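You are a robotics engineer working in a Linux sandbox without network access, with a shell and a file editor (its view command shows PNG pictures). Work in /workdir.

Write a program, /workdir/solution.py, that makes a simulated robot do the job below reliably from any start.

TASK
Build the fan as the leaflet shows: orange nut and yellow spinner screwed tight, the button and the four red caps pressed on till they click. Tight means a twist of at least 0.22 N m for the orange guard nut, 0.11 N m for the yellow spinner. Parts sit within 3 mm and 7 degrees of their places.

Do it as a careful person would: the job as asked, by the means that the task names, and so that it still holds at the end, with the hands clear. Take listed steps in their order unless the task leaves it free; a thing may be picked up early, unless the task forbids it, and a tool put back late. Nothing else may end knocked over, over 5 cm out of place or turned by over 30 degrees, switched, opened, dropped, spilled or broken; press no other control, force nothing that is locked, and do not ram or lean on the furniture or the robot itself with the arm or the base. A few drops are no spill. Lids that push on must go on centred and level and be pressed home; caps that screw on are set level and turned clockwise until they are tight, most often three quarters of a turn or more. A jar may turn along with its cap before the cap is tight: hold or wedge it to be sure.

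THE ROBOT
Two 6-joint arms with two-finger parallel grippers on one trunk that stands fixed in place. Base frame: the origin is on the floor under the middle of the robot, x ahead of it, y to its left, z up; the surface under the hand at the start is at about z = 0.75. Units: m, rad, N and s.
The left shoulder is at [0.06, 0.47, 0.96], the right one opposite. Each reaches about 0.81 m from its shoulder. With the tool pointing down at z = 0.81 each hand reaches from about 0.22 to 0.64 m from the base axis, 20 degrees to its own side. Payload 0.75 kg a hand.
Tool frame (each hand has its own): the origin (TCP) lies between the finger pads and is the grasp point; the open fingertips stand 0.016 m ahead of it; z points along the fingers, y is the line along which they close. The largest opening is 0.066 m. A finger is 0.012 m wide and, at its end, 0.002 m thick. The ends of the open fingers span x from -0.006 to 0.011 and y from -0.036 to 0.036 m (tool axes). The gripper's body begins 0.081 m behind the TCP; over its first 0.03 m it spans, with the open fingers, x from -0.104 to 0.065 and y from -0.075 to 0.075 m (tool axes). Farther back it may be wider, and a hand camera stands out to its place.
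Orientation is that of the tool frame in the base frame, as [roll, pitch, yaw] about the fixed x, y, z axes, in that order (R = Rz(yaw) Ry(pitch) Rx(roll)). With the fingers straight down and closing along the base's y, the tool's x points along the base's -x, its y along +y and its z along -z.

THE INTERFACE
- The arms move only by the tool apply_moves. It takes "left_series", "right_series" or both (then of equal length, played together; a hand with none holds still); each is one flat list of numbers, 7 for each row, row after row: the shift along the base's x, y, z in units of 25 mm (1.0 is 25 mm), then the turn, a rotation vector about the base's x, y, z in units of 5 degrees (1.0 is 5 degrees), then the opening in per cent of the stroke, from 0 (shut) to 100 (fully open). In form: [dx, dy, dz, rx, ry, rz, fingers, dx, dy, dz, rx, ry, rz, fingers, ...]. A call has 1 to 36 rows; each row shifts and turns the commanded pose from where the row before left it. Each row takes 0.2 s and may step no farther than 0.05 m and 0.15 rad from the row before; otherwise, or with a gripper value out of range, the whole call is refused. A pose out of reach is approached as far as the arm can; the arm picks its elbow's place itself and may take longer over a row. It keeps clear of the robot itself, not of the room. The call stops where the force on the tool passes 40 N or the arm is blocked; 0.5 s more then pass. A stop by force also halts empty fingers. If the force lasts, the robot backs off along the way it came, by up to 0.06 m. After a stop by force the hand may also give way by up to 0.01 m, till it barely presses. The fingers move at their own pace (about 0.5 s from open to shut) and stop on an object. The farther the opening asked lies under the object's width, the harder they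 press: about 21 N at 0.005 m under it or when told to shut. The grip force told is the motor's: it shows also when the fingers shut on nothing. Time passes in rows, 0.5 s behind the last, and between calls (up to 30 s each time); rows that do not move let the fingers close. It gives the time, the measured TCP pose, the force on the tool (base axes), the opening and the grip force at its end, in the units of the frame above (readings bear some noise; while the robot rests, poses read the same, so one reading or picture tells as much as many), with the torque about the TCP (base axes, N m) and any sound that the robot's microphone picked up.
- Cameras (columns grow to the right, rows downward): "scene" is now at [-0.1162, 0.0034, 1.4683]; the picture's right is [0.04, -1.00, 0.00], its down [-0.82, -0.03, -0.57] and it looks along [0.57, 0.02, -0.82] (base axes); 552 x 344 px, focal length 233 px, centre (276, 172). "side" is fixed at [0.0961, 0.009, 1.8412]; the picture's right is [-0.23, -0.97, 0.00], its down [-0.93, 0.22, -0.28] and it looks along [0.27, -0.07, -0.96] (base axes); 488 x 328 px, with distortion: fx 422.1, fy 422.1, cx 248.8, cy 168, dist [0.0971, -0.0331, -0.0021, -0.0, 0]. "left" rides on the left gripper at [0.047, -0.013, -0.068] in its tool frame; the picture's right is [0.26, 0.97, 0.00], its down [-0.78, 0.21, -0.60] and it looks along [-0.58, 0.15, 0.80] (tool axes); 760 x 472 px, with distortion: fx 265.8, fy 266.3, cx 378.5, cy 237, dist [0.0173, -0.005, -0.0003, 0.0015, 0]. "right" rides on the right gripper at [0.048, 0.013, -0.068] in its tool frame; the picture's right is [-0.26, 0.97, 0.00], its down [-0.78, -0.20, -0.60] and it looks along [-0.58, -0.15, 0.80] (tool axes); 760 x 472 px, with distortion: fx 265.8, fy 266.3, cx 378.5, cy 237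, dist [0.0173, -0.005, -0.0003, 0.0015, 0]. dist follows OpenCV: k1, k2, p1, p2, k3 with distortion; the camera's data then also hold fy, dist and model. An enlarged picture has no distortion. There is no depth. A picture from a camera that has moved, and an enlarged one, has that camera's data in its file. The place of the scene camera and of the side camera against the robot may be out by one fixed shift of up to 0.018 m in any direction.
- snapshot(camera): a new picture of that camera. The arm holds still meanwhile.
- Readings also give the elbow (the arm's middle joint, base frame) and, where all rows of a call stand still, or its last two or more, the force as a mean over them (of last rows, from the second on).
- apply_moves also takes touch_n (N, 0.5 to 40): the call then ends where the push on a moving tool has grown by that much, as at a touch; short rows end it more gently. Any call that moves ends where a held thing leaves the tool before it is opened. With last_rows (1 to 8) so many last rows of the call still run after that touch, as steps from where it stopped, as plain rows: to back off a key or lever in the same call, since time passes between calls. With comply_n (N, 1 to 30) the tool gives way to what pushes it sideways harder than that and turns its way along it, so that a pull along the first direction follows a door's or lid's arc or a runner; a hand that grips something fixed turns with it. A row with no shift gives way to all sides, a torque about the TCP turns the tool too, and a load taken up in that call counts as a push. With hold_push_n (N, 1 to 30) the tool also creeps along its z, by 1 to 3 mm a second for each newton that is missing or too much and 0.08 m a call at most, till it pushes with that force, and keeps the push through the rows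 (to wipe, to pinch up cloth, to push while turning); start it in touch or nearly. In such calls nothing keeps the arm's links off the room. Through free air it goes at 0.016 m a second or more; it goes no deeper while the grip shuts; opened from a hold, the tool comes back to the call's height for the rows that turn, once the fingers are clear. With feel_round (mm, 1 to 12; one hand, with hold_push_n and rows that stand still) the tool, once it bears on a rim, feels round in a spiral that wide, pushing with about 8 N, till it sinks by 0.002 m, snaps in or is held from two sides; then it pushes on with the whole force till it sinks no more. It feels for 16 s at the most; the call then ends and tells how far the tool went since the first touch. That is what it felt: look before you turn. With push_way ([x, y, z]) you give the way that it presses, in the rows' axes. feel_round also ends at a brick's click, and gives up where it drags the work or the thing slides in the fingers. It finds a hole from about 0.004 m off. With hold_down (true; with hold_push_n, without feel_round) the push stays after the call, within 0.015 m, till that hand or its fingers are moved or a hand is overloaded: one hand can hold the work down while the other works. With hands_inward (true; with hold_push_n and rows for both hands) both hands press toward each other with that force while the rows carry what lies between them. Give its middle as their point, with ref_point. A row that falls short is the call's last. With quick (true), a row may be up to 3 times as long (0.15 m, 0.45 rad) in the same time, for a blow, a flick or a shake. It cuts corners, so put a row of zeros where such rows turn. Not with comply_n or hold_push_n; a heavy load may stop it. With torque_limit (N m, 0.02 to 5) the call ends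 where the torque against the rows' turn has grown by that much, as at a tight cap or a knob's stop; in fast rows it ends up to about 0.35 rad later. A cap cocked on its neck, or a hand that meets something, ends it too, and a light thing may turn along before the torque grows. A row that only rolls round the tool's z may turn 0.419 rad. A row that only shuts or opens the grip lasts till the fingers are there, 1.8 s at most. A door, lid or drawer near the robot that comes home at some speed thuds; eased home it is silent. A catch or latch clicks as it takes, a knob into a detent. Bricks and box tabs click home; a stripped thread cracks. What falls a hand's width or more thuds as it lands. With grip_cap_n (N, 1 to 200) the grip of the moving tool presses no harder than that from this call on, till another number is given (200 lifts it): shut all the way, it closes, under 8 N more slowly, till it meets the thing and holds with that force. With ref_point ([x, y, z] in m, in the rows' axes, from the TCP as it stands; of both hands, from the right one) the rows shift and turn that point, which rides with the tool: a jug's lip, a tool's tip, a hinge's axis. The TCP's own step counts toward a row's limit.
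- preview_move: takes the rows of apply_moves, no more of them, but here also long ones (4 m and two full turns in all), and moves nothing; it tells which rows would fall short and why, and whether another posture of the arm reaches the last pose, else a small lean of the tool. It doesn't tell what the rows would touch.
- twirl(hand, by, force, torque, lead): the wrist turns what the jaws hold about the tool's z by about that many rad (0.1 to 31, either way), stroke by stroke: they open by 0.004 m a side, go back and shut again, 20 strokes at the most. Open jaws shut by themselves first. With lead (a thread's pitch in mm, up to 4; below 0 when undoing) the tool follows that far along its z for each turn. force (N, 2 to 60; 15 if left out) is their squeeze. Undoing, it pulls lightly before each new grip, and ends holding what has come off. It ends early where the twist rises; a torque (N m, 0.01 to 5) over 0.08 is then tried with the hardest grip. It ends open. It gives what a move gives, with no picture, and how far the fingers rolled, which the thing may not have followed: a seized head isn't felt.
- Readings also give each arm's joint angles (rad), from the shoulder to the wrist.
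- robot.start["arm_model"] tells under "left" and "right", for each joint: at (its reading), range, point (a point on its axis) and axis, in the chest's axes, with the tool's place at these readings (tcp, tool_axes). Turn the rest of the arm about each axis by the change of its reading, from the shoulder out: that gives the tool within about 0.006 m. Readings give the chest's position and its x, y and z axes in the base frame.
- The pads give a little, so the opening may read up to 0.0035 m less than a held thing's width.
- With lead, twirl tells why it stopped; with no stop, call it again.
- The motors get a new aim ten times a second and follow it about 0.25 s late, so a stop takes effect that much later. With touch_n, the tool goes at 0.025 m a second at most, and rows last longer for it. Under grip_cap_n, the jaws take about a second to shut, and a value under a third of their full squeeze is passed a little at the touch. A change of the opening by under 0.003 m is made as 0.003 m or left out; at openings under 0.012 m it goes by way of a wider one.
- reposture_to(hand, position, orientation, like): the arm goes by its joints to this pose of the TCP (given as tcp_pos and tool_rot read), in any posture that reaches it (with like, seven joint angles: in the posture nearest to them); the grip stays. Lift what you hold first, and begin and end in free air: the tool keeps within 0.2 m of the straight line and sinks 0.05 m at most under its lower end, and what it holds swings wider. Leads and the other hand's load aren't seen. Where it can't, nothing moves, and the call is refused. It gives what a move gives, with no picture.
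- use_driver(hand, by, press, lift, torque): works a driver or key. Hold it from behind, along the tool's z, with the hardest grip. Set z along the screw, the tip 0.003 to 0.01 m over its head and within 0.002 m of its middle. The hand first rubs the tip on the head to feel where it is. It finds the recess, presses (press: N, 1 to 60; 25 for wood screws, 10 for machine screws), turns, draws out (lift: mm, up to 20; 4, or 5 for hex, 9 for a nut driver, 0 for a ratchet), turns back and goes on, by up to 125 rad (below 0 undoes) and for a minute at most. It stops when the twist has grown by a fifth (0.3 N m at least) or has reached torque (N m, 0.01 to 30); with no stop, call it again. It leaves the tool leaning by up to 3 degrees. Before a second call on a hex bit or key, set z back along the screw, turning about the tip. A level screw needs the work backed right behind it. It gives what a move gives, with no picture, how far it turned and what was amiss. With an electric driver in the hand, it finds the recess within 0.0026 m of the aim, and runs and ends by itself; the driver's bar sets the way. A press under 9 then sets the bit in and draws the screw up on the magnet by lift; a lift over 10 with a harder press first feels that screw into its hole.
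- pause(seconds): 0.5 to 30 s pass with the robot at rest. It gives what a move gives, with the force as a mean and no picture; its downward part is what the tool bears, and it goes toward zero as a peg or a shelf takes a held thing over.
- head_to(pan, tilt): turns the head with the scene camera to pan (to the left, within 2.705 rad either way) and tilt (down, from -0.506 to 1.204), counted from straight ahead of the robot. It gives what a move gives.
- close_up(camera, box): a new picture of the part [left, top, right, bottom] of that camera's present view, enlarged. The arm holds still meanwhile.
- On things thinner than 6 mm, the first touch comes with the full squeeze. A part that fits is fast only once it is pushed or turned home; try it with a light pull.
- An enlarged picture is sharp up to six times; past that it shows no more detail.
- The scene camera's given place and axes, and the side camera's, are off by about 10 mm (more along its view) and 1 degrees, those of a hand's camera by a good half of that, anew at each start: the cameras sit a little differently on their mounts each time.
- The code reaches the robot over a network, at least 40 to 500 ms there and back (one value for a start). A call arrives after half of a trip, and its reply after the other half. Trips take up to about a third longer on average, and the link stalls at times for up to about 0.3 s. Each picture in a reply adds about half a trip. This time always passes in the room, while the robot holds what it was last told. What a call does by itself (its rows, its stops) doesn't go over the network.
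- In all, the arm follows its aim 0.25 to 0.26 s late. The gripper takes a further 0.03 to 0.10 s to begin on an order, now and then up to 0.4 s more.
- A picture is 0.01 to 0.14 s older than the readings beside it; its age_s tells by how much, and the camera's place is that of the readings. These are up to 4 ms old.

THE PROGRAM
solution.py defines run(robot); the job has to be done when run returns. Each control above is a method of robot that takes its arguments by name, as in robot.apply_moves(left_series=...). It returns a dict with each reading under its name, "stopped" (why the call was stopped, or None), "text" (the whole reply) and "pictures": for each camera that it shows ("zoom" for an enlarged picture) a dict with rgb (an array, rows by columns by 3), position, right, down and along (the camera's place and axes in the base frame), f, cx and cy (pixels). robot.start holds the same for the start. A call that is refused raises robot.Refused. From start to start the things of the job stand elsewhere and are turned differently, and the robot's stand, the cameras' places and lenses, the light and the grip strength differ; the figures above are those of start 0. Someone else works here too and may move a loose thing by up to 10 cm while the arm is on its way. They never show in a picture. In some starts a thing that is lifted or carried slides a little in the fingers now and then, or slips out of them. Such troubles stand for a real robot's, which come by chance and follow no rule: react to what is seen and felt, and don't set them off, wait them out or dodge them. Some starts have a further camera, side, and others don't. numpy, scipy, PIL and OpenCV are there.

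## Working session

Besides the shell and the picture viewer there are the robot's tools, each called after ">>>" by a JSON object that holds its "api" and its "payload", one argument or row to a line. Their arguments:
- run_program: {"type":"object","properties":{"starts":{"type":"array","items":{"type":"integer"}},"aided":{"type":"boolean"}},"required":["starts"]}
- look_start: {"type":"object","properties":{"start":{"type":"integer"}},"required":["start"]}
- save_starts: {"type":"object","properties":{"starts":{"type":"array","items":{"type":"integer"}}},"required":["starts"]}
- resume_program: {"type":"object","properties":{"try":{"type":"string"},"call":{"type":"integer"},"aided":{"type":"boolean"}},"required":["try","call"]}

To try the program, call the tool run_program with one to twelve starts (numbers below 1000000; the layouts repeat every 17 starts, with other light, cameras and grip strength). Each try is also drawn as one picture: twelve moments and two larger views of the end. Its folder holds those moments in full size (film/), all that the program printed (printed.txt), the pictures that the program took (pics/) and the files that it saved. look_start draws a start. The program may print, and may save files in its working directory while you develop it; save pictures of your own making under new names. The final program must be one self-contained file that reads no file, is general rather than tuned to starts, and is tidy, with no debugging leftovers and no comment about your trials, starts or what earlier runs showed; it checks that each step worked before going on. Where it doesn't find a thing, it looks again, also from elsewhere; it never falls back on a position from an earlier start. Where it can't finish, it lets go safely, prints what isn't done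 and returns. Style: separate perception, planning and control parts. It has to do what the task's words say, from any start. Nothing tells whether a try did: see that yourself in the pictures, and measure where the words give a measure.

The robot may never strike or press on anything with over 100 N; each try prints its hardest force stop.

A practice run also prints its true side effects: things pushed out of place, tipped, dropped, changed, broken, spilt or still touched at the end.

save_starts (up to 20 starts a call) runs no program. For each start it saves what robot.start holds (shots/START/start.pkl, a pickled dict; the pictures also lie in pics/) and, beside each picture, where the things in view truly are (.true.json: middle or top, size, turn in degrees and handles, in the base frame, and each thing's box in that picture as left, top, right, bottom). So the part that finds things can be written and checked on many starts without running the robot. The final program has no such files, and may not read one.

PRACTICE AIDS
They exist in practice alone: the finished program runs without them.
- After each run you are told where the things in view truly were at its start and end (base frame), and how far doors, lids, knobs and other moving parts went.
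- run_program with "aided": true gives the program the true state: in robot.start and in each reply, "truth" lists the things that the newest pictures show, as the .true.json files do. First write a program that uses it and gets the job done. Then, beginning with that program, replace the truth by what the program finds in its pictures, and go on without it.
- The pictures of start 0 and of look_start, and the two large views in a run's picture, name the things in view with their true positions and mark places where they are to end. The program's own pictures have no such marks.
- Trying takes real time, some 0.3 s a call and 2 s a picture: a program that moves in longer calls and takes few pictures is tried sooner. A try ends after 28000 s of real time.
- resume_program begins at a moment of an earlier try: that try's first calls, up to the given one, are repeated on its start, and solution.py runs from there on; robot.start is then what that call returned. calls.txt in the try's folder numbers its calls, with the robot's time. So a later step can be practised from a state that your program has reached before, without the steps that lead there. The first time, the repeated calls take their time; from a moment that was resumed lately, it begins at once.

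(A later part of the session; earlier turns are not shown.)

```bash
cd /workdir && cat src/c_shapes.py && cat src/e_vision.py && cat dev/rep.py && cat tmp/ff.py
```

```text
# Every part's own frame has its origin in the middle of its underside and z up its axis.
# The foot's origin lies under the shaft, with x towards the toe.
PIN_ANGLES = np.pi / 4 + np.arange(4) * np.pi / 2
PIN_CIRCLE = 99 * MM
WIRES = 32                              # the front guard's radial wires; there is a gap at each lug
PEG = np.array([100, 0, 20]) * MM
PAD = np.array([3.6, 0, 11]) * MM       # the middle between the finger pads, in the tool frame
TABLE_TOP, BOARD_TOP = 0.750, 0.757
BOARD_HALF = np.array([0.155, 0.4])
WORK_PLACE = np.array([0.5, 0.0, BOARD_TOP])        # the middle of the space ahead that both arms reach


def on_pin_circle(angle):
    return pose(level(angle) * PIN_CIRCLE, rot_z(angle))


def shaft_mesh():
    """The threaded boss and the shaft on top of the motor."""
    return Mesh(lathe([(13.5, 97.3), (13.5, 112.5), (5.9, 112.5), (5.9, 117), (2.95, 117), (2.95, 155), (2, 156),
                       (0, 156)], [CREAM] * 2 + [STEEL] * 5, 24))


def foot_mesh():
    plate = np.array([(125.1, 0), (124.7, 17.9), (119.5, 31.4), (109.3, 41.4), (96.1, 46.4), (40.1, 55.3), (-8, 62.6),
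                      (-21.6, 61.2), (-37.2, 55.8), (-51.7, 44.3), (-61.7, 28.2), (-65.2, 12.8), (-65.7, 0),
                      (-65.6, -29.8), (-57.6, -49.5), (-40.5, -62.2), (-22.1, -64.4), (-8.1, -62.2), (40, -54.4),
                      (96, -45.8), (109.2, -41.2), (119.5, -31.3), (124.6, -17.9)])
    inset = plate + 1.5 * unit(np.roll(plate, -1, 0) - np.roll(plate, 1, 0))[:, ::-1] * [-1, 1]
    key = square(14.8, 8)[1::2]
    lofts = [prism([(inset, 2.2), (plate, 5.2), (plate, 18.2), (inset, 20.7)], CREAM),
             lathe([(0, 30), (28, 30), (36.1, 42), (36.1, 93), (34.1, 95), (0, 95)], CREAM),
             prism([(key, 95), (key, 97.3)], DARK),
             *shaft_mesh().lofts,
             lathe([(2.9, 20), (2.9, 29.3), (2.3, 29.9), (0, 29.9)], DARK, 16, pose(PEG * [1, 1, 0]))]
    bracket = np.vstack([circle(15.7, 16)[:9], [(-19, -43), (19, -43)]])
    for angle in (0, np.pi):
        place = pose(63 * MM * UP, rot_z(angle) @ rot([np.pi / 2, 0, 0]))
        lofts.append(prism([(bracket, 37.5), (bracket, 43.6)], CREAM, place))
        lofts.append(lathe([(8.75, 43.6), (8.75, 49.4), (7.2, 50.9), (0, 50.9)], GREEN, 24, place))
    return Mesh(*lofts)


def rear_guard_mesh():
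    hole, hub = square(15.55, 48), circle(37.05, 48)
    lug = np.vstack([np.roll(circle(8.9, 24), 6, 0)[:13], [(-13, 8.9), (-13, -8.9)]])
    lofts = [lathe(ring(82.95, 88, 33.8, 42.1), GREEN, 96),
             loft([(hole, 0), (hub, 0), (hub, 3.1), (hole, 3.1), (hole, 0)], GREEN)]
    for angle in PIN_ANGLES:
        lofts.append(prism([(lug, 37.4), (lug, 42)], GREEN, on_pin_circle(angle)))
        lofts.append(lathe([(2.95, 42), (2.95, 54.2), (2.35, 54.8), (0, 54.8)], GREEN, 16, on_pin_circle(angle)))
    return Mesh(*lofts)


def front_guard_mesh():
    bridge = np.array([(-14, -6.1), (-6, -6.1), (-6, 6.1), (-14, 6.1)])
    lofts = [lathe(ring(83.05, 88, 0, 6), GREEN, 96),
             lathe([(0, 41), (20, 41), (20, 53.5), (18, 55.8), (13.1, 55.8), (0, 56)], [GREEN] * 4 + [CREAM])]
    for angle in PIN_ANGLES:
        lofts.append(lathe(ring(3.65, 9, 0, 3.9), GREEN, 24, on_pin_circle(angle)))
        lofts.append(prism([(bridge, 0), (bridge, 3.9)], GREEN, on_pin_circle(angle)))
    return Mesh(*lofts)


def propeller_mesh():
    blade = np.array([(13.4, -5.3, 5.7), (39.9, -17.9, 4.1), (47.5, -20.6, 3.9), (55, -20.7, 4), (62.3, -16.9, 4.7),
                      (68.2, -8.3, 6), (71.3, 4.5, 7.8), (70.4, 18.4, 9.8), (63.9, 32.9, 12.1), (54.4, 42.1, 14.2),
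                      (46.4, 44.8, 15.4), (39, 42, 16.6), (27.5, 21.3, 15.7), (21.1, 13.4, 15), (11.3, 4.8, 14.4)])
    sections = [(blade[:, :2], blade[:, 2] - 0.6), (blade[:, :2], blade[:, 2])]
    return Mesh(lathe(ring(3.35, 16.1, 0, 28), BLUE),
                *(prism(sections, BLUE, pose(rotation=rot_z(k * np.pi / 2))) for k in range(4)))


def knob_mesh(radius, shoulder, crown, height, paint):
    """A round cap with a bevelled top and a blind hole underneath; the crown is (radius, height)."""
    return Mesh(lathe([(0, 1), (3.3, 1), (3.3, 0), (radius, 0), (radius, shoulder), crown, (0, height)],
                      [HIDDEN] * 2 + [paint] * 4))


def finger_mesh(opening):
    """Both fingers in the tool frame. Only their slim ends are modelled closely enough to be fitted."""
    sections = [(-70, -24, 26, 9, 52), (-38, -21, 24, 5, 46), (-24, -16, 16.4, 3.9, 19.7), (16, -1.4, 8.6, -0.1, 1.6)]
    lofts = []
    for side in (1, -1):
        outlines = [((np.array([(x1, y0), (x1, y1), (x0, y1), (x0, y0)]) + [0, opening / MM / 2]) * [1, side], z)
                    for z, x0, x1, y0, y1 in sections]
        lofts.append(prism([(outline[::side], z) for outline, z in outlines], [HIDDEN] * 3 + [FINGER] * 2))
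    return Mesh(*lofts)


def cloud_of(*meshes, spacing=4 * MM):
    """Points spread over the surfaces of meshes."""
    points = []
    for quad in (mesh.points[face] for mesh in meshes for face in mesh.faces):
        sides = np.linalg.norm(quad - np.roll(quad, 1, 0), axis=1)
        u, v = (np.linspace(0, 1, int(span / spacing) + 2)[:, None] for span in (sides[1::2].max(), sides[::2].max()))
        near, far = quad[0] + u * (quad[1] - quad[0]), quad[3] + u * (quad[2] - quad[3])
        points.append((near + v[:, None] * (far - near)).reshape(-1, 3))
    points = np.vstack(points)
    return points[np.unique(np.floor(points / spacing), axis=0, return_index=True)[1]]


class Kind:
    """One kind of part. The cage is the profile of a guard's wires, which are too thin to be fitted."""

    def __init__(self, name, mesh, paint, period=0.0, cage=None):
        self.name, self.mesh, self.paint, self.cage = name, mesh, paint, cage
        self.period = period        # the turn about its axis after which it looks the same; 0 for round parts
        self.radius = np.linalg.norm(mesh.points[:, :2], axis=1).max()
        self.height = mesh.points[:, 2].max()

    def cloud(self):
        return cloud_of(self.mesh, *([Mesh(lathe(self.cage, HIDDEN))] if self.cage else []))


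FOOT = Kind("foot", foot_mesh(), CREAM, 2 * np.pi)
REAR = Kind("rear guard", rear_guard_mesh(), GREEN, np.pi / 2, [(37, 2), (62, 4), (76, 11), (84, 22), (86, 34)])
FRONT = Kind("front guard", front_guard_mesh(), GREEN, np.pi / 2, [(86, 6), (84, 18), (76, 30), (60, 39), (20, 43)])
PROPELLER = Kind("propeller", propeller_mesh(), BLUE, np.pi / 2)
NUT = Kind("nut", Mesh(lathe([(14, 0), (23.85, 0), (23.85, 13.2), (22.5, 14.1), (14, 14.1), (14, 0)],
                             [ORANGE] * 4 + [HIDDEN], 48)), ORANGE)
SPINNER = Kind("spinner", knob_mesh(13.47, 16.2, (10.75, 19.7), 21, YELLOW), YELLOW)
BUTTON = Kind("button", knob_mesh(10.95, 14.7, (10.2, 16.5), 17, DARK), DARK)
CAP = Kind("cap", knob_mesh(7.98, 15.85, (7.25, 17.45), 18, RED), RED)

GUARDS = Kind("guards", joined((REAR.mesh, pose()), (FRONT.mesh, pose(42.1 * MM * UP))), GREEN, np.pi / 2)
DRUM = Kind("guards without lugs",
            Mesh(lathe([(0, 0), (62, 0), (88, 33.8), (88, 48.1), (20, 60), (20, 98), (0, 98)], HIDDEN, 48)), GREEN)
SMALL = (NUT, SPINNER, BUTTON, CAP)
# ======================================================================================
# Perception: pictures, paints and the fitting of shapes to edges
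# ======================================================================================

MAT_COLOUR = np.array([85.0, 95.0, 103.0])
RIBBED = (ORANGE, YELLOW)       # the paints of the parts that have fine ribs, which their shapes leave out


class View:
    """A picture as a pinhole camera took it. Camera axes: x right, y down, z along the view."""

    def __init__(self, picture, gains=1.0):
        self.f, self.centre = picture["f"], np.array([picture["cx"], picture["cy"]]) - 0.5
        rgb = picture["rgb"]
        if "dist" in picture:
            lens = np.array([[self.f, 0, self.centre[0]], [0, picture["fy"], self.centre[1]], [0, 0, 1]])
            pinhole = lens.copy()
            pinhole[1, 1] = self.f
            maps = cv2.initUndistortRectifyMap(lens, np.asarray(picture["dist"], float), None, pinhole,
                                               rgb.shape[1::-1], cv2.CV_32F)
            rgb = cv2.remap(rgb, *maps, cv2.INTER_CUBIC, borderMode=cv2.BORDER_REPLICATE)
        self.rgb = (rgb * gains).astype(np.float32)
        self.size = np.array(rgb.shape[1::-1])
        axes = np.stack([picture["right"], picture["down"], picture["along"]], 1)
        self.told = pose(picture["position"], Rotation.from_matrix(axes).as_matrix())

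    def project(self, points):
        return points[..., :2] / np.maximum(points[..., 2:], 1e-4) * self.f + self.centre

    def rays(self, pixels):
        flat = (np.asarray(pixels, float) - self.centre) / self.f
        return np.concatenate([flat, np.ones_like(flat[..., :1])], -1)

    def inside(self, pixels, margin=0):
        return ((pixels >= margin) & (pixels <= self.size - 1 - margin)).all(-1)

    def box_around(self, points):
        """The box, shaped like the picture, that holds these points; no smaller than is worth enlarging."""
        pixels = self.project(points)
        low, high = pixels.min(0), pixels.max(0)
        half = np.clip(((high - low) / self.size).max(), 1 / 6, 0.99) * self.size / 2
        middle = np.clip((low + high) / 2, half, self.size - half)
        return [int(x) for x in (*(middle - half), *(middle + half))]

    def colours(self, pixels):
        """The colours at a two-dimensional array of pixels."""
        return cv2.remap(self.rgb, pixels.astype(np.float32), None, cv2.INTER_LINEAR,
                         borderMode=cv2.BORDER_REPLICATE)


def likeness(rgb, paint):
    """How much white-balanced colours look like a paint, from 0 to 1."""
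    logs = np.log(rgb + 10)
    u, v = logs[..., 0] - logs[..., 1], logs[..., 2] - logs[..., 1]
    if paint == GREEN:
        score = np.minimum((-u - 0.08) / 0.35, (0.04 - v) / 0.2)
    elif paint == BLUE:
        score = np.minimum((-u - 0.18) / 0.3, (v + 0.08) / 0.12)
    elif paint == RED:
        score = np.minimum((u - 0.28) / 0.4, (v + 0.6) / 0.25)
    elif paint == ORANGE:
        score = np.minimum((u - 0.3) / 0.17, (-v - 0.35) / 0.3)
    elif paint == YELLOW:
        score = np.minimum((-v - 0.45) / 0.35, (0.48 - u) / 0.12)
    elif paint == WOOD:
        score = np.minimum((u - 0.08) / 0.12, (-v - 0.15) / 0.15)
    elif paint == CREAM:
        light = rgb.mean(-1)
        score = np.maximum((light - 110) / 60, np.minimum((u - v + 0.1) / 0.18, (light - 40) / 30))
        score = np.minimum(score, (0.36 - np.hypot(u - 0.03, v + 0.05)) / 0.12)
    else:
        score = np.minimum((92 - rgb.max(-1)) / 45, (0.45 - np.hypot(u, v)) / 0.2)
    return np.clip(score, 0, 1)


def first_hits(rays, bodies):
    """The depth and paint of what each ray meets first among (mesh, pose in the camera) bodies."""
    depth, paint = np.full(len(rays), np.inf), np.full(len(rays), BACKDROP)
    rays32 = rays.astype(np.float32)
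    for mesh, place in bodies:
        eye = inverse(place)[:3, 3]
        facing = np.flatnonzero(np.sum((eye - mesh.centres) * mesh.normals, 1) > 0)
        quads = apply(place, mesh.points)[mesh.faces[facing]]
        walls = unit(np.cross(quads, np.roll(quads, -1, 1))).astype(np.float32)
        within = rays32 @ walls[:, 0].T <= 1e-6
        for k in (1, 2, 3):
            within &= rays32 @ walls[:, k].T <= 1e-6
        r, q = np.nonzero(within)
        normals = mesh.normals[facing[q]] @ place[:3, :3].T
        reach = np.sum(normals * quads[q, 0], 1) / np.minimum(np.sum(normals * rays[r], 1), -1e-9)
        reach[reach <= 0] = np.inf
        np.minimum.at(depth, r, reach)
        nearest = np.isfinite(reach) & (reach == depth[r])
        paint[r[nearest]] = mesh.paints[facing[q[nearest]]]
    return depth, paint


@dataclass
class Outline:
    """Points on the visible paint borders of a shape in one view."""
    view: View
    edges: np.ndarray       # the mesh edge of each point, running with the shape on its left
    along: np.ndarray       # where on that edge, from 0 to 1
    inner: np.ndarray       # the paint on the shape's side
    outer: np.ndarray       # the paint beyond

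    def locate(self, mesh, place):
        """The points in the camera frame, their pixels and the outward normals in the picture."""
        start, end = (apply(place, mesh.points[self.edges[:, k]]) for k in (0, 1))
        points = start + self.along[:, None] * (end - start)
        pixels = self.view.project(points)
        way = unit(self.view.project(points + 1e-4 * unit(end - start)) - pixels)
        return points, pixels, np.stack([-way[:, 1], way[:, 0]], 1)

    def only(self, keep):
        return Outline(self.view, self.edges[keep], self.along[keep], self.inner[keep], self.outer[keep])


def outline_of(view, mesh, place, others=(), most=500, gap=2.0):
    """Samples the borders of a shape that should show in a view, given the other bodies there."""
    eye = inverse(place)[:3, 3]
    facing = np.sum((eye - mesh.centres) * mesh.normals, 1) > 0
    edges = np.vstack([mesh.edges, mesh.edges[:, [1, 0, 3, 2]]])
    left, right = mesh.paints[edges[:, 2]], mesh.paints[edges[:, 3]]
    edges = edges[facing[edges[:, 2]] & (left != HIDDEN) & (~facing[edges[:, 3]] | (left < right))]
    ends = apply(place, mesh.points)[edges[:, :2]]
    pixels = view.project(ends)
    near = (ends[..., 2].min(1) > 0.01) & (pixels.max(1) > 0).all(1) & (pixels.min(1) < view.size).all(1)
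    edges, spans = edges[near], np.linalg.norm(pixels[near, 1] - pixels[near, 0], axis=1)
    total = np.r_[0, np.cumsum(spans)]
    marks = np.arange(0.5, total[-1], max(2.0, total[-1] / most))
    which = np.searchsorted(total, marks, side="right") - 1
    inner = mesh.paints[edges[which, 2]]
    outline = Outline(view, edges[which], (marks - total[which]) / spans[which], inner, inner)
    points, pixels, normals = outline.locate(mesh, place)
    probes = np.vstack([pixels - 0.3 * normals, pixels + gap * normals])
    depth, paint = (a.reshape(2, -1) for a in first_hits(view.rays(probes), [(mesh, place), *others]))
    outline.outer = paint[1]
    clear = (depth[1] > points[:, 2] - 2 * MM) & (paint[0] == inner)
    clear &= ~(np.isin(inner, (STEEL, CREAM)) & np.isin(paint[1], (STEEL, CREAM)))
    clear &= ~((inner == STEEL) & (paint[1] == BACKDROP))
    return outline.only(clear & (paint[1] != inner) & (paint[1] < FINGER) & view.inside(pixels, 3))


def find_edges(outline, pixels, normals, reach):
    """Searches across an outline; gives each edge's offset in pixels and how clear it is."""
    steps = np.arange(-reach - 5, reach + 6)
    line = pixels[:, None] + steps[None, :, None] * normals[:, None]
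    side = (normals[:, ::-1] * [1, -1])[:, None]
    rgb = sum(outline.view.colours(line + k * side) for k in (-1.2, 0, 1.2)) / 3
    belongs = np.zeros(rgb.shape[:2])
    for inner, outer in set(zip(outline.inner, outline.outer)):
        rows = (outline.inner == inner) & (outline.outer == outer)
        if inner in (DARK, FINGER) and outer in (BACKDROP, CREAM):
            belongs[rows] = -np.log(rgb[rows].max(-1) + 10) / 0.5
        elif inner in (CREAM, STEEL) and outer != BACKDROP:
            belongs[rows] = 1 - likeness(rgb[rows], outer)
        else:
            belongs[rows] = likeness(rgb[rows], inner)
    mean = (belongs[:, :-1] + belongs[:, 1:]) / 2
    fall = np.minimum(mean[:, 2:-7] - mean[:, 7:-2], 1) * outline.view.inside(line[:, 5:-5], 3)
    change = np.linalg.norm(rgb[:, 2:] - rgb[:, :-2], axis=2)
    near = steps[5:-5] / (reach + 1)
    best = np.argmax(fall * (1 - 0.5 * near ** 2) * np.sqrt(change[:, 4:-4]), 1)
    rows = np.arange(len(best))[:, None]
    window = best[:, None] + 5 + np.arange(-3, 4)
    contrast = rgb[rows[:, 0], window[:, -1]] - rgb[rows[:, 0], window[:, 0]]
    slope = np.einsum("nkc,nc->nk", rgb[rows, window + 1] - rgb[rows, window - 1], unit(contrast))
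    slope = np.maximum(slope - 0.3 * slope.max(1, keepdims=True), 0) + 1e-6
    offset = np.sum(slope * steps[window], 1) / slope.sum(1)
    return offset, np.clip((fall[rows[:, 0], best] - 0.2) / 0.4, 0, 1)


@dataclass
class Fit:
    """A shape's pose, and how well the pictures bear it out."""
    place: np.ndarray
    cover: np.ndarray       # the covariance of a step that nudges the pose
    share: float            # the share of the expected outline that was found in place
    count: int              # the number of outline points found in place

    def moved(self, frame):
        """The same fit in another frame, given the pose of its present frame in that one."""
        turn = np.kron(np.eye(2), frame[:3, :3])
        return Fit(frame @ self.place, turn @ self.cover @ turn.T, self.share, self.count)


def spread(shift, turn, axes=np.eye(3)):
    """A pose covariance from the standard deviations along and about axes, one for each or one for all."""
    roots = np.kron(np.eye(2), axes) * np.r_[np.ones(3) * shift, np.ones(3) * turn]
    return roots @ roots.T


def edge_terms(outline, mesh, place, targets):
    """How far an outline lies from its edges, the slope of that, and its noise, all in pixels."""
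    points, pixels, normals = outline.locate(mesh, place)
    scale = outline.view.f / points[:, 2]
    way = np.c_[normals, -np.sum(normals * points[:, :2], 1) / points[:, 2]] * scale[:, None]
    slope = np.c_[way, np.cross(points - place[:3, 3], way)]
    roughness = np.where(np.isin(outline.inner, RIBBED), 0.2 * MM, 0.07 * MM)
    return np.sum((targets - pixels) * normals, 1), slope, np.hypot(0.35, roughness * scale)


def fit_shape(views, mesh, guess, cover, others=(), reach=4 * MM, start=None):
    """Fits a shape to the edges in views taken from one place; the guess and its covariance are the prior.

    A seventh unknown lets all edges lie a little outside or inside the outline, so that size says little of range.
    """
    prior, place = np.eye(7), guess if start is None else start
    prior[:6, :6] = np.linalg.inv(cover)
    normal, swell, share, count = prior, 0.0, 0.0, 0
    reaches = [reach, reach] + [reach / 2 ** k for k in range(1, 6) if reach / 2 ** k > 0.6 * MM] + [0.6 * MM] * 2
    for reach in reaches:
        found = []
        for view in views:
            outline = outline_of(view, mesh, place, others)
            if len(outline.edges) > 5:
                points, pixels, normals = outline.locate(mesh, place)
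                span = int(np.clip(reach * view.f / np.median(points[:, 2]), 2, 70))
                offset, clear = find_edges(outline, pixels, normals, span)
                found.append((outline, pixels + offset[:, None] * normals, clear, np.full(len(clear), span)))
        if not found:
            return Fit(place, cover, 0.0, 0)
        clear, spans = (np.concatenate([f[k] for f in found]) for k in (2, 3))
        for narrowing in (1.0, 0.6, 0.35, 0.2, 0.2):
            terms = [edge_terms(outline, mesh, place, targets) for outline, targets, _, _ in found]
            miss, slope, noise = (np.concatenate(t) for t in zip(*terms))
            miss, slope = miss - swell * noise, np.c_[slope, noise]
            width = np.maximum(1.5 * noise, spans * narrowing * 0.5)
            weight = clear / (1 + (miss / width) ** 2) ** 2 / noise ** 2 * min(1, 120 / len(miss))
            normal = slope.T @ (slope * weight[:, None]) + prior
            step = np.linalg.solve(normal, slope.T @ (weight * miss) + prior @ np.r_[difference(guess, place), -swell])
            place, swell = nudged(place, step[:6]), swell + step[6]
        good = (clear > 0.3) & (np.abs(miss) < 3 * noise)
        share, count = float(good.mean()), int(good.sum())
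    return Fit(place, np.linalg.inv(normal)[:6, :6], share, count)

"""Replays shots of a run offline."""
exec(open('/workdir/dev/off.py').read())
_w=open('/workdir/dev/wrap.py').read()
exec(_w[_w.index('KINDS ='):_w.index('RESUME =')]); exec(_w[_w.index('def load_world'):_w.index('def dump_lens')]); exec(_w[_w.index('def load_job'):_w.index('def patch')])
class Rb: start={}
class Run:
    def __init__(s,name):
        s.dir=sorted(glob.glob(f'/workdir/runs/{name}*'))[0]; s.L=pickle.load(open(s.dir+'/log.pkl','rb'))
        s.files=[f for f in sorted(glob.glob(s.dir+'/pics/*.png'),key=lambda f:(int(os.path.basename(f).split('_')[0]),f)) if not os.path.basename(f).startswith('000_')]
        s.n0=s.L.get('n0',0)
        if s.n0: s.files=s.files[len(s.files)-sum(len(r['pictures']) if 'pictures' in r else 0 for n,k,r in s.L['calls']):] if 0 else [f for f in s.files if os.path.basename(f).split('_')[0]!=os.path.basename(s.files[0]).split('_')[0]]
    def index(s,call): return min(range(len(s.L['shots'])),key=lambda i:abs(s.L['shots'][i]['state']['call']-call))
    def pic(s,k):
        f=s.files[k]; d=json.load(open(f[:-4]+'.json')); d['rgb']=cv2.imread(f)[:,:,::-1]; return d
    def shot(s,call):
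        d=s.L['shots'][s.index(call)]; j=load_job(Rb,d['state']); lens=j.scene if d['camera']=='scene' else j.arms[d['camera']].lens
        return j,lens.shot([View(s.pic(d['first']+k),lens.gains) for k in range(d['count'])],d['opening'])
    def after(s,call):
        c=s.L['shots'][s.index(call)]['state']['call']
        return load_job(Rb,min([d for d in s.L['states']+[x['state'] for x in s.L['shots']] if d['call']>=c and d is not s.L['shots'][s.index(call)]['state']],key=lambda d:d['call']))
    def truth(s,call):
        for n,k,r in s.L['calls'][:call-s.n0][::-1]:
            if n=='snapshot' and r.get('truth'): return r['truth']
def overlay(shot,parts,v=-1,scale=1,others=()):
    view=shot.views[v]; items=[]
    for p in parts:
        pl=inverse(shot.camera)@p.place; o=outline_of(view,p.kind.mesh,pl,shot.bodies([q for q in [*parts,*others] if q is not p]))
        if len(o.edges)<3: continue
        pts,px,n=o.locate(p.kind.mesh,pl); span=int(np.clip(.6*MM*view.f/np.median(pts[:,2]),2,70)); off,clear=find_edges(o,px,n,span)
        good=(clear>.3)&(np.abs(off)<3*np.hypot(.35,.07*MM*view.f/pts[:,2])); items+=[(px[good],(0,255,0)),(px[~good],(255,0,255))]
    return draw(view,items,scale)
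exec(open('/workdir/dev/rep.py').read())
import re
from multiprocessing import Pool
def one(name):
    r=Run(name); out=[]
    L=open(r.dir+'/trace.txt').read().splitlines()
    for i,l in enumerate(L):
        if 'bring_home front guard' in l:
            call=next((int(x.split()[0]) for x in L[i:i+8] if ' shot ' in x),None)
            if call is None: continue
            j,shot=r.shot(call)
            w=j.world; load=j.load
            if load is None: continue
            held=held_pose(shot,load.kind,load.held,w.parts)
            if held is None: continue
            load.part.place=shot.tool@held
            ref=w.copy(); ok=locate_fan(shot,ref,[load.part]); s='%s %d base %s'%(name,call,ok)
            rng=np.random.default_rng(call)
            for d,a in ((3,2),(6,4),(8,-8),(14,13),(20,-15)):
                w2=ref.copy(); an=rng.uniform(0,6.28); p=w2.on_fan(REAR).place
                w2.move_fan(nudged(p,np.r_[d*MM*level(an),0,0,a*DEG])@inverse(p))
                ok=locate_fan(shot,w2,[load.part]); e=difference(w2.on_fan(REAR).place,ref.on_fan(REAR).place)
                s+=' | %s %.1f %.1f'%('T' if ok else 'F',length(e[:2])/MM,e[5]/DEG)
            out.append(s); break
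    return out
names=[os.path.basename(d) for d in sorted(glob.glob('/workdir/runs/08[35]_*'))]
with Pool(6) as p:
    for o in p.imap(one,names):
        for s in o: print(s,flush=True)
```

```bash
cd /workdir && cat src/d_world.py && ls runs 2>/dev/null | tail -30; ls; ls tries 2>/dev/null | tail -40
```

```text
# ======================================================================================
# The leaflet's steps, and what is known of the work place
# ======================================================================================


@dataclass(eq=False)
class Step:
    """One part to be fitted. The heights are those of its underside above its home."""
    kind: Kind
    home: np.ndarray        # its pose in the foot's frame
    over: float             # where it is clear of everything below it
    entry: float            # where it meets what it goes on
    rest: float = 0.0       # where it comes to rest unless it is pressed or screwed on
    push: float = 4.0       # the force to set it on with
    twist: float = 0.0      # the torque to tighten it with, with a margin over what the task asks
    clicks: bool = False


STEPS = [Step(BUTTON, pose(PEG + 2 * MM * UP), 8 * MM, 8 * MM, 3 * MM, 14, clicks=True),
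         Step(REAR, pose(95 * MM * UP), 61 * MM, 17.5 * MM),
         Step(NUT, pose(98.1 * MM * UP), 57.9 * MM, 14.4 * MM, 5.4 * MM, twist=0.35),
         Step(PROPELLER, pose(117 * MM * UP), 39 * MM, 39 * MM),
         Step(SPINNER, pose(145 * MM * UP), 11 * MM, 11 * MM, 5.5 * MM, twist=0.2),
         Step(FRONT, pose(137.1 * MM * UP), 30 * MM, 12.7 * MM),
         *(Step(CAP, lifted(on_pin_circle(angle), 141 * MM), 8.8 * MM, 8.8 * MM, 3 * MM, 10, clicks=True)
           for angle in PIN_ANGLES)]


@dataclass(eq=False)
class Part:
    kind: Kind
    place: np.ndarray
    inspected: bool = False     # whether a hand's camera has seen how it rests


@dataclass
class World:
    board: np.ndarray
    foot: Part
    loose: list                                     # the parts that lie about; one in a hand is not among them
    fitted: dict = field(default_factory=dict)      # the part on the fan for each step, in the order of fitting

    @property
    def fan(self):
        return [self.foot, *self.fitted.values()]

    @property
    def parts(self):
        return self.fan + self.loose

    @property
    def steps_left(self):
        return [step for step in STEPS if step not in self.fitted]

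    def on_fan(self, kind):
        return next((part for part in self.fan if part.kind is kind), None)

    def steps_for(self, kind):
        """The steps that a part may be used for: the one whose turn it is, else all that are left of its kind."""
        left = self.steps_left
        return left[:1] if left[0].kind is kind else [step for step in left if step.kind is kind]

    def seat(self, step):
        """A step's home in the base frame. The rear guard has play, so what goes on its pins is reckoned from it."""
        if step.kind in (FRONT, CAP):
            return self.on_fan(REAR).place @ inverse(STEPS[1].home) @ step.home
        return self.foot.place @ step.home

    def cloud(self):
        return np.vstack([apply(part.place, part.kind.cloud) for part in self.parts])

    def forget(self, part):
        self.loose = [other for other in self.loose if other is not part]

    def fit(self, part, step):
        self.forget(part)
        self.fitted[step] = part

    def centre_under_guard(self):
        """Reckons the foot from the rear guard on it, which shows far better."""
        guard = self.on_fan(REAR)
        place = guard.place
        self.move_fan(place @ inverse(self.seat(STEPS[1])))
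        guard.place = place

    def move_fan(self, motion):
        for part in self.fan:
            part.place = squared(motion @ part.place)

    def beyond_board(self, points):
        """How far points lie outside the board's edge; negative on the board."""
        return (np.abs(apply(inverse(self.board), points)[..., :2]) - BOARD_HALF).max(-1)

    def floor(self, points):
        return np.where(self.beyond_board(points) < 0, BOARD_TOP, TABLE_TOP)

    def is_astray(self, part):
        """Whether a loose part rests on another one."""
        leans = part.kind not in SMALL and tilt_of(part.place) > 8 * DEG
        return leans or apply(part.place, part.kind.mesh.points)[:, 2].min() > BOARD_TOP + 5 * MM

    def copy(self):
        return World(self.board, replace(self.foot), [replace(part) for part in self.loose],
                     {step: replace(part) for step, part in self.fitted.items()})

    def without(self, *parts):
        return World(self.board, self.foot, [part for part in self.loose if part not in parts], self.fitted)

    def with_foot_at(self, place):
        """The world with the fan at another place."""
        world = self.copy()
        world.move_fan(place @ inverse(self.foot.place))
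        return replace(world, loose=self.loose)

    def up_to(self, step):
        """The world without a fitted step's part."""
        return World(self.board, self.foot, self.loose, {s: part for s, part in self.fitted.items() if s is not step})

    def before(self, step, foot_place):
        """The world as it will be when a step's turn has come, with the foot at a given place."""
        earlier = STEPS[:STEPS.index(step)]
        loose = [part for part in self.loose if part.kind is step.kind or all(part.kind is not s.kind for s in earlier)]
        return World(self.board, Part(FOOT, foot_place), loose, {s: Part(s.kind, foot_place @ s.home) for s in earlier})
084_start137
084_start138
084_start139
084_start140
084_start141
084_start142
085_start143
085_start144
085_start145
085_start146
085_start147
085_start148
085_start149
085_start150
085_start151
085_start152
085_start153
085_start154
086_start124
086_start143
086_start150
086_start155
086_start156
086_start157
086_start158
086_start159
086_start160
086_start161
086_start162
086_start163
dev
pics
runs
shots
solution.py
src
start0
tmp
```

```bash
cd /workdir && cat src/f_unseated.py && grep -n "def measure" -A22 src/*.py | head -80 && python dev/tr.py 086_start162 520 560 1
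```

```text
# ======================================================================================
# Perception: finding a part that has fallen onto something
# ======================================================================================

VOXEL = 5 * MM


def paint_votes(shot, paint, points, parts):
    """How much each of an array of points shows a paint that these known parts do not account for."""
    view, flat = shot.views[0], points.reshape(-1, points.shape[-2], 3)
    known = np.zeros(view.rgb.shape[:2], np.uint8)
    for part in parts:
        mesh = part.kind.mesh
        quads = apply(inverse(shot.camera) @ part.place, mesh.points)[mesh.faces[mesh.paints == paint]]
        for quad in view.project(quads[quads[..., 2].min(1) > 0.02]):
            cv2.fillConvexPoly(known, np.round(quad).astype(np.int32), 1)
    pixels = view.project(apply(inverse(shot.camera), flat)).astype(np.float32)
    known = cv2.remap(cv2.dilate(known, np.ones((3, 3))), pixels, None, cv2.INTER_NEAREST)
    rgb, seen = shot.colours(flat)
    return (likeness(rgb, paint) * seen * (known == 0)).reshape(points.shape[:-1])


def attitudes(kind, steepest, spacing):
    """Rotations, about evenly spaced, that lean a part by up to an angle."""
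    leans = [level(way) * lean for lean in np.arange(0, steepest + 1e-6, spacing)
             for way in np.linspace(0, 2 * np.pi, max(1, round(2 * np.pi * np.sin(lean) / spacing)), endpoint=False)]
    return [rot(lean) @ rot_z(yaw) for lean in leans for yaw in np.arange(0, kind.period or 0.1, 15 * DEG)]


def stray_guesses(shots, world, kind):
    """Rough poses for a part at the place over the board where the shots agree best on its paint."""
    layer = level_grid(np.r_[world.board[:2, 3], TABLE_TOP], BOARD_HALF + 0.1, VOXEL)
    points = layer + np.arange(56)[:, None, None, None] * VOXEL * UP
    votes = np.maximum(sum(paint_votes(shot, kind.paint, points, world.parts) for shot in shots) - 1.5, 0)
    votes *= apply(inverse(world.board), layer)[..., 0] < BOARD_HALF[0] + 0.03
    peak = np.unravel_index(np.argmax(ndimage.gaussian_filter(votes, 0.6 * kind.radius / VOXEL)), votes.shape)
    if kind in SMALL:
        return [pose(points[peak] - kind.height / 2 * turn[:, 2], turn) for turn in attitudes(kind, 90 * DEG, 30 * DEG)]
    span = int(1.7 * kind.radius / VOXEL)
    window = (slice(None), *(slice(max(0, k - span), k + span) for k in peak[1:]))
    votes, points = votes[window].astype(np.float32), points[window]
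    spectrum, cloud, found = fft.rfftn(votes), cloud_of(kind.mesh), []
    for rotation in attitudes(kind, 60 * DEG, 12 * DEG):
        shape = np.zeros_like(votes)
        np.add.at(shape, tuple(np.round(cloud @ rotation.T / VOXEL).astype(int).T[::-1]), 1)
        scores = fft.irfftn(spectrum * fft.rfftn(shape).conj(), votes.shape)
        found.append((scores.max(), pose(points[np.unravel_index(np.argmax(scores), scores.shape)], rotation)))
    return [place for _, place in sorted(found, key=lambda pair: -pair[0])[:8]]


def find_stray(shots, world, kind):
    """The pose of a part that lies on top of something; None unless several shots bear it out."""
    best, best_share = None, 0.35 if kind is FRONT else 0.5
    for place in stray_guesses(shots, world, kind):
        cover, fits = spread(5 * MM, 15 * DEG), []
        for reach, shot in itertools.product((8 * MM, 3 * MM), shots):
            fits.append(measure_with(shot, kind, place, world.parts, cover, reach))
            if fits[-1].count > 20:
                place, cover = fits[-1].place, fits[-1].cover + spread(1.5 * MM, 2 * DEG)
        shares = sorted(fit.share for fit in fits[len(shots):] if fit.count > 20)
        if len(shares) > 1 and np.mean(shares[-3:]) > best_share:
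            best, best_share = place, np.mean(shares[-3:])
    return best
src/f_search.py:157:def measure_with(shot, kind, guess, others, cover, reach):
src/f_search.py-158-    """Fits a part near a guess that has this covariance. All is in the base frame."""
src/f_search.py-159-    near = [part for part in others if length((part.place - guess)[:3, 3]) < part.kind.radius + kind.radius + 0.12]
src/f_search.py-160-    prior = Fit(guess, cover, 0.0, 0).moved(inverse(shot.camera))
src/f_search.py-161-    fit = fit_shape(shot.views, kind.mesh, prior.place, prior.cover, shot.bodies(near), reach).moved(shot.camera)
src/f_search.py-162-    if kind is FRONT:       # its outline says little about its turn
src/f_search.py-163-        unturned = pose(fit.place[:3, 3], rot_between(guess[:3, 2], fit.place[:3, 2]) @ guess[:3, :3])
src/f_search.py-164-        turn = front_turn(shot, unturned, near)
src/f_search.py-165-        fit.place = fit.place if turn is None else unturned @ turns_about_z(turn)
src/f_search.py-166-    return fit
src/f_search.py-167-
src/f_search.py-168-
src/f_search.py:169:def measure(shot, kind, guess, others, shift, turn, reach=4 * MM):
src/f_search.py-170-    """Fits a part near a guess that is good to a shift and a turn."""
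src/f_search.py-171-    return measure_with(shot, kind, guess, others, spread(shift, turn), reach)
520 insert front guard [0 0 0]
527 creep left 0.8 miss [-0.4 -0.4 -0.8] turn [-0.5 0.5 0.2] Fz 1.6
528  0.76/250 front guard [385.3 -78.5 917.7] tilt 0.5 yaw 166.2 err [0.4 -2.7 -0.3] tilt 0 yaw 166.0
528  0.76/250 front guard [385.3 -78.5 917.7] tilt 0.5 yaw 166.2 err [0.4 -2.7 -0.3] tilt 0 yaw 166.0
528  0.76/250 front guard [385.3 -78.5 917.7] tilt 0.5 yaw 166.2 err [0.4 -2.7 -0.3] tilt 0 yaw 166.0
528  0.76/250 front guard [385.3 -78.5 917.7] tilt 0.5 yaw 166.2 err [0.4 -2.7 -0.3] tilt 0 yaw 166.0
528 -> held [-7.6 -0.9 62.4] [12.5 0.9 -55.9] o 38.6
528 ->
535 creep left -0.8 miss [2.4 -0.3 0.8] turn [-0.4 0.5 -0.3] Fz 1
536 push 4.0 0.4 {'feel_round': 4.0} moved [3.7 -4.4 -22.3 0.6 -1.6 -0.8] Fz -2.5 ['[0.003, -0.0031, -0.0071]']
541 === act 15 cpu 135 wall 1244
541 height_on_seat front guard
542  0.00/1 rear guard [384.4 -79.5 852] tilt 0.0 yaw 166.5 err [51.4 -48.5 0.4] tilt 2 yaw -14.0
542  0.94/225 rear guard [334.6 -33.7 851.2] tilt 1.3 yaw 166.3 err [0.9 -2.8 -0.4] tilt 2 yaw -14.0
542  0.64/205 front guard [333.7 -33.8 886.7] tilt 1.2 yaw 166.2 err [-171.9 196.1 129.7] tilt 180 yaw -52.0
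542  0.68/206 front guard [333.6 -33.9 885.7] tilt 2.3 yaw 166.3 err [-172.5 195.8 128.6] tilt 180 yaw -52.0
542  0.63/202 front guard [333.7 -33.8 886.7] tilt 1.2 yaw 166.3 err [-171.9 196.1 129.7] tilt 180 yaw -52.0
542 -> -0.0066
542 === act 16 cpu 135 wall 1247
542 plan_station
542 -> [336.7 -33.5 756.2]
542 -> right cap [391 -482.1 750.6] tilt 0.0 yaw 0.0 err [-4 -0.1 0.6] tilt 0 tilt -8 cost 0.1 step 6
545 .s 1.00/246 cap [393 -484.8 749.1] tilt 0.3 yaw 0.0 err [-2 -2.8 -0.9] tilt 0
551 creep left -0.1 miss [0.2 -0.1 0.1] turn [-0.4 0.1 -0.1] Fz 3.8
552 shut 15.0
556  0.98/266 cap [390.1 -484.9 792.8] tilt 0.3 yaw 0.8 err [-1.9 -2.9 -1.2] tilt 0
556 -> held [1.8 0.1 23.1] [7.7 0.2 -56.8] o 15.0
556 bring_home cap
560  0.96/224 cap [250.6 -85 937.2] tilt 0.6 yaw 41.3 err [0.5 -2.9 0.2] tilt 2
560 -> held [1.5 -0.1 24.2] [6.8 -0.4 -56.9] o 15.0
560 ->
560  0.71/202 group [334.2 -33.6 851] tilt 1.3 yaw 166.4
```

```bash
cd /workdir && cat src/k_arm.py
```

```text
# ======================================================================================
# Control: the arms
# ======================================================================================

READING_NOISE = np.repeat([0.07 * MM, 1.2e-3], 3)
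JOINT_NOISE = 0.5e-3
ROW_UNITS = np.repeat([25 * MM, 5 * DEG], 3)
ROW_TIME, MOST_ROWS = 0.2, 36


class Setback(Exception):
    """Something did not go as planned; the caller may look again and retry."""


class Link:
    """Passes calls to the robot, keeps its newest readings and counts the clicks that it hears."""

    def __init__(self, robot):
        self.robot, self.readings, self.clicks = robot, robot.start, 0

    def call(self, name, **arguments):
        try:
            reply = getattr(self.robot, name)(**arguments)
        except self.robot.Refused as refusal:
            raise Setback(f"{name} was refused: {refusal}") from None
        if "left_tcp_pos" in reply:
            self.readings = reply
        self.clicks += any(sound in str(reply.get("heard")) for sound in ("snap", "click"))
        return reply


class Arm:
    """Moves one hand. Poses given to it and by it are true ones: the readings with their errors taken out."""

    def __init__(self, link, side):
        self.link, self.side = link, side
        self.chain = Chain(link.readings, side)
        self.lens = Lens(inverse(self.read_tool()) @ View(link.readings["pictures"][side]).told, self.chain)
        self.fingers = self.opening
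        self.lose_aim()

    def reading(self, name):
        return self.link.readings[f"{self.side}_{name}"]

    def read_tool(self):
        return pose(self.reading("tcp_pos"), Rotation.from_euler("xyz", self.reading("tool_rot")).as_matrix())

    def read_angles(self):
        """The joint readings, made finer by the tool's readings."""
        coarse = self.chain.signs * np.array(self.reading("joint angles"))[Chain.MOVING]
        slope = self.chain.jacobian(coarse) / READING_NOISE[:, None]
        miss = difference(self.read_tool(), self.chain.forward(coarse)) / READING_NOISE
        return coarse + np.linalg.solve(slope.T @ slope + np.eye(6) / JOINT_NOISE ** 2, slope.T @ miss)

    @property
    def angles(self):
        return self.read_angles() + self.chain.errors

    @property
    def tool(self):
        return self.chain.forward(self.angles)

    @property
    def opening(self):
        return self.reading("opening")

    @property
    def twist(self):
        """The torque against a clockwise turn of the hand, with the wrist's friction in it."""
        return -float(self.read_tool()[:3, 2] @ self.reading("torque"))

    def resistance(self, way):
        """The force against a move along a way, with the joints' friction in it."""
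        return -float(way @ self.reading("ft_force"))

    @property
    def drift(self):
        """How far the hand will stray outwards on its way down, until the elbow has overcome its friction."""
        torque = -self.chain.jacobian(self.angles, -self.chain.hand * UP)[:3, 2] @ self.reading("ft_force")
        return np.clip(1.5 - 1.4 * torque, 0, 3.5) * MM * level(self.angles[0])

    def lose_aim(self):
        """Falls back on an estimate of the aimed pose, which the robot has set by itself."""
        self.lead = np.zeros(6)         # how far each joint's aim is ahead to overcome friction
        self.sag = self.chain.sag(self.angles)
        self.aim, self.aim_known = self.chain.forward(self.read_angles() + self.sag), False

    def learn_aim(self):
        """Sets the aimed pose outright, so that it is known exactly."""
        if not self.aim_known:
            with contextlib.suppress(Setback):
                self.link.call("reposture_to", hand=self.side, position=self.aim[:3, 3].tolist(),
                               orientation=Rotation.from_matrix(self.aim[:3, :3]).as_euler("xyz").tolist(),
                               like=list(self.reading("joint angles")))
                self.aim_known = True

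    def play(self, steps, **options):
        percent = float(np.clip(100 * self.fingers / FULL_OPENING, 0, 100))
        series = [float(x) for step in steps for x in (*(step / ROW_UNITS), percent)]
        return self.link.call("apply_moves", **{self.side + "_series": series}, **options)

    def send(self, steps, **options):
        """Plays steps of the aimed pose, one to a row."""
        reply = self.play(steps, **options)
        for step in steps:
            self.aim = nudged(self.aim, step)
        stopped = reply["stopped"] or ("out of reach" if "out of reach" in reply["text"] and np.any(steps) else None)
        if stopped:
            self.chain.failed.append(self.chain.forward(self.chain.solve(self.aim) + self.chain.errors - self.sag))
            self.lose_aim()
            raise Setback(f"the {self.side} arm stopped: {stopped}")

    def push(self, force, seconds=1.6, **options):
        """Goes down until the hand bears on something with a force. It aims against its lean, as the wrist gives."""
        way = unit(-UP - self.tool[:3, 2] * [0.5, 0.5, 0])
        self.play([np.zeros(6)] * round(seconds / ROW_TIME), hold_push_n=force, push_way=way.tolist(), **options)
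        self.lose_aim()

    def feel_in(self, force, radius=4 * MM):
        """Goes down onto a rim, feels round for the way in and then pushes on with a force."""
        self.push(force, 2 * ROW_TIME, feel_round=radius / MM)

    def shift_aim(self, step):
        count = int(np.ceil(max(length(step[:3]) / 0.01, length(step[3:]) / 0.05, 1e-3)))
        self.send([step / count] * count)

    def take_up(self, change, angles):
        slack = self.chain.slack(angles)
        self.lead = np.clip(self.lead + change, -slack, slack)

    def follow(self, path):
        """Runs through joint angles, one set to a row, leading each joint by its friction."""
        for first in range(0, len(path), MOST_ROWS):
            previous, aims = self.angles, [self.chain.solve(self.aim)]
            self.sag = aims[0] - self.read_angles() - self.lead
            for angles in map(self.chain.confined, path[first:first + MOST_ROWS]):
                self.take_up(4 * (angles - previous), angles)
                self.sag = self.sag + self.chain.sag(angles) - self.chain.sag(previous)
                aims.append(angles - self.chain.errors + self.sag + self.lead)
                previous = angles
            poses = [self.chain.forward(aim) for aim in aims]
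            self.send([difference(b, a) for a, b in zip(poses, poses[1:])])

    def move(self, target, speed=0.5):
        self.follow(line(self.chain, self.angles, target, speed))

    def roll_steps(self, angle):
        count = int(np.ceil(abs(angle) / 0.4))
        return [np.r_[0, 0, 0, self.aim[:3, 2] * angle / count]] * count

    def roll(self, angle):
        """Turns the last joint alone."""
        self.send(self.roll_steps(angle))

    def spin(self, angle, torque):
        """Rolls until the twist has grown by a torque. Tells whether the whole angle was made."""
        if self.play(self.roll_steps(angle), torque_limit=torque)["stopped"]:
            self.lose_aim()
            return False
        self.aim = self.aim @ pose(rotation=rot_z(angle))
        return True

    def nudge(self, step):
        """Shifts the aimed pose by a small step, whatever the hand has reached."""
        before = self.angles
        asked = self.chain.solve(nudged(self.tool, step)) - before
        self.shift_aim(step)
        self.take_up(asked - (self.angles - before), before)

    def miss(self, target, point=np.zeros(3)):
        """How far a point that rides with the tool is from where a target pose would have it."""
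        return apply(target, point) - apply(self.tool, point)

    def creep(self, target, point=np.zeros(3), way=-UP, press=10 * MM, onward=False):
        """Steps along a way to a pose, keeping a point that rides with the tool on its line.

        It ends early where the hand bears on something and has fallen behind its aim by press. Gives the distance
        that is left. Turns are kept small, since they move the point unless all joints follow. If the hand is to go
        onward from there, its drift is allowed for.
        """
        behind, trims = 0.0, 0
        while True:
            tool, miss = self.tool, self.miss(target, point) - onward * self.drift
            here, left = apply(tool, point), miss @ way
            aside, there = miss - left * way, left < 0.8 * MM
            if there and (length(aside) < 1.2 * MM or trims == 3):
                return left
            if behind > np.interp(self.resistance(way), [5.9, 6, 12, 14], [2 * press, press, press, 2 * MM]):
                return left
            forward = 0.0 if there else np.clip(0.6 * left, 1.2 * MM, 4 * MM)
            turn = difference(target, tool)[3:]
            turn = np.clip(turn / 2, -0.35 * DEG, 0.35 * DEG) * (np.abs(turn) > np.array([0.7, 0.7, 0.15]) * DEG)
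            turn[:2] *= left > 4 * MM
            self.nudge(np.r_[forward * way + 0.6 * aside - np.cross(turn, here - tool[:3, 3]), turn])
            behind, trims = max(0.0, behind + forward - (apply(self.tool, point) - here) @ way), trims + there

    def approach(self, target, point=np.zeros(3), way=-UP):
        """Comes to a pose along a way, the last part of it in small steps. Gives the distance that is left."""
        for distance in (36 * MM, 12 * MM):
            if self.miss(target, point) @ way > distance + 6 * MM:
                self.move(shifted(target, -distance * way))
        return self.creep(target, point, way)

    def shuffle(self, axes, reach=6 * MM):
        """Works the aim to and fro along two level axes, so that a part that rests on an edge drops into place."""
        beats = [1, 1, -1, -1, -1, -1, 1, 1]
        self.send([np.r_[axes[:3, k] * beat * reach / 2, 0, 0, 0] for k in (0, 1, 0) for beat in beats])

    def ease(self):
        """Takes the push and the lead off the joints, so that the hand rests where it is."""
        if self.aim_known:
            self.lead = np.zeros(6)
            self.shift_aim(difference(self.chain.forward(self.read_angles() + self.sag), self.aim))
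        else:
            self.lose_aim()
            self.learn_aim()

    def open_to(self, opening):
        self.fingers = opening
        self.send([np.zeros(6)] * 2)

    def shut(self):
        self.open_to(0.0)

    def holds(self, kind):
        return -5 * MM < self.opening - GRIPS[kind].width < 3 * MM and self.opening > 1 * MM
```

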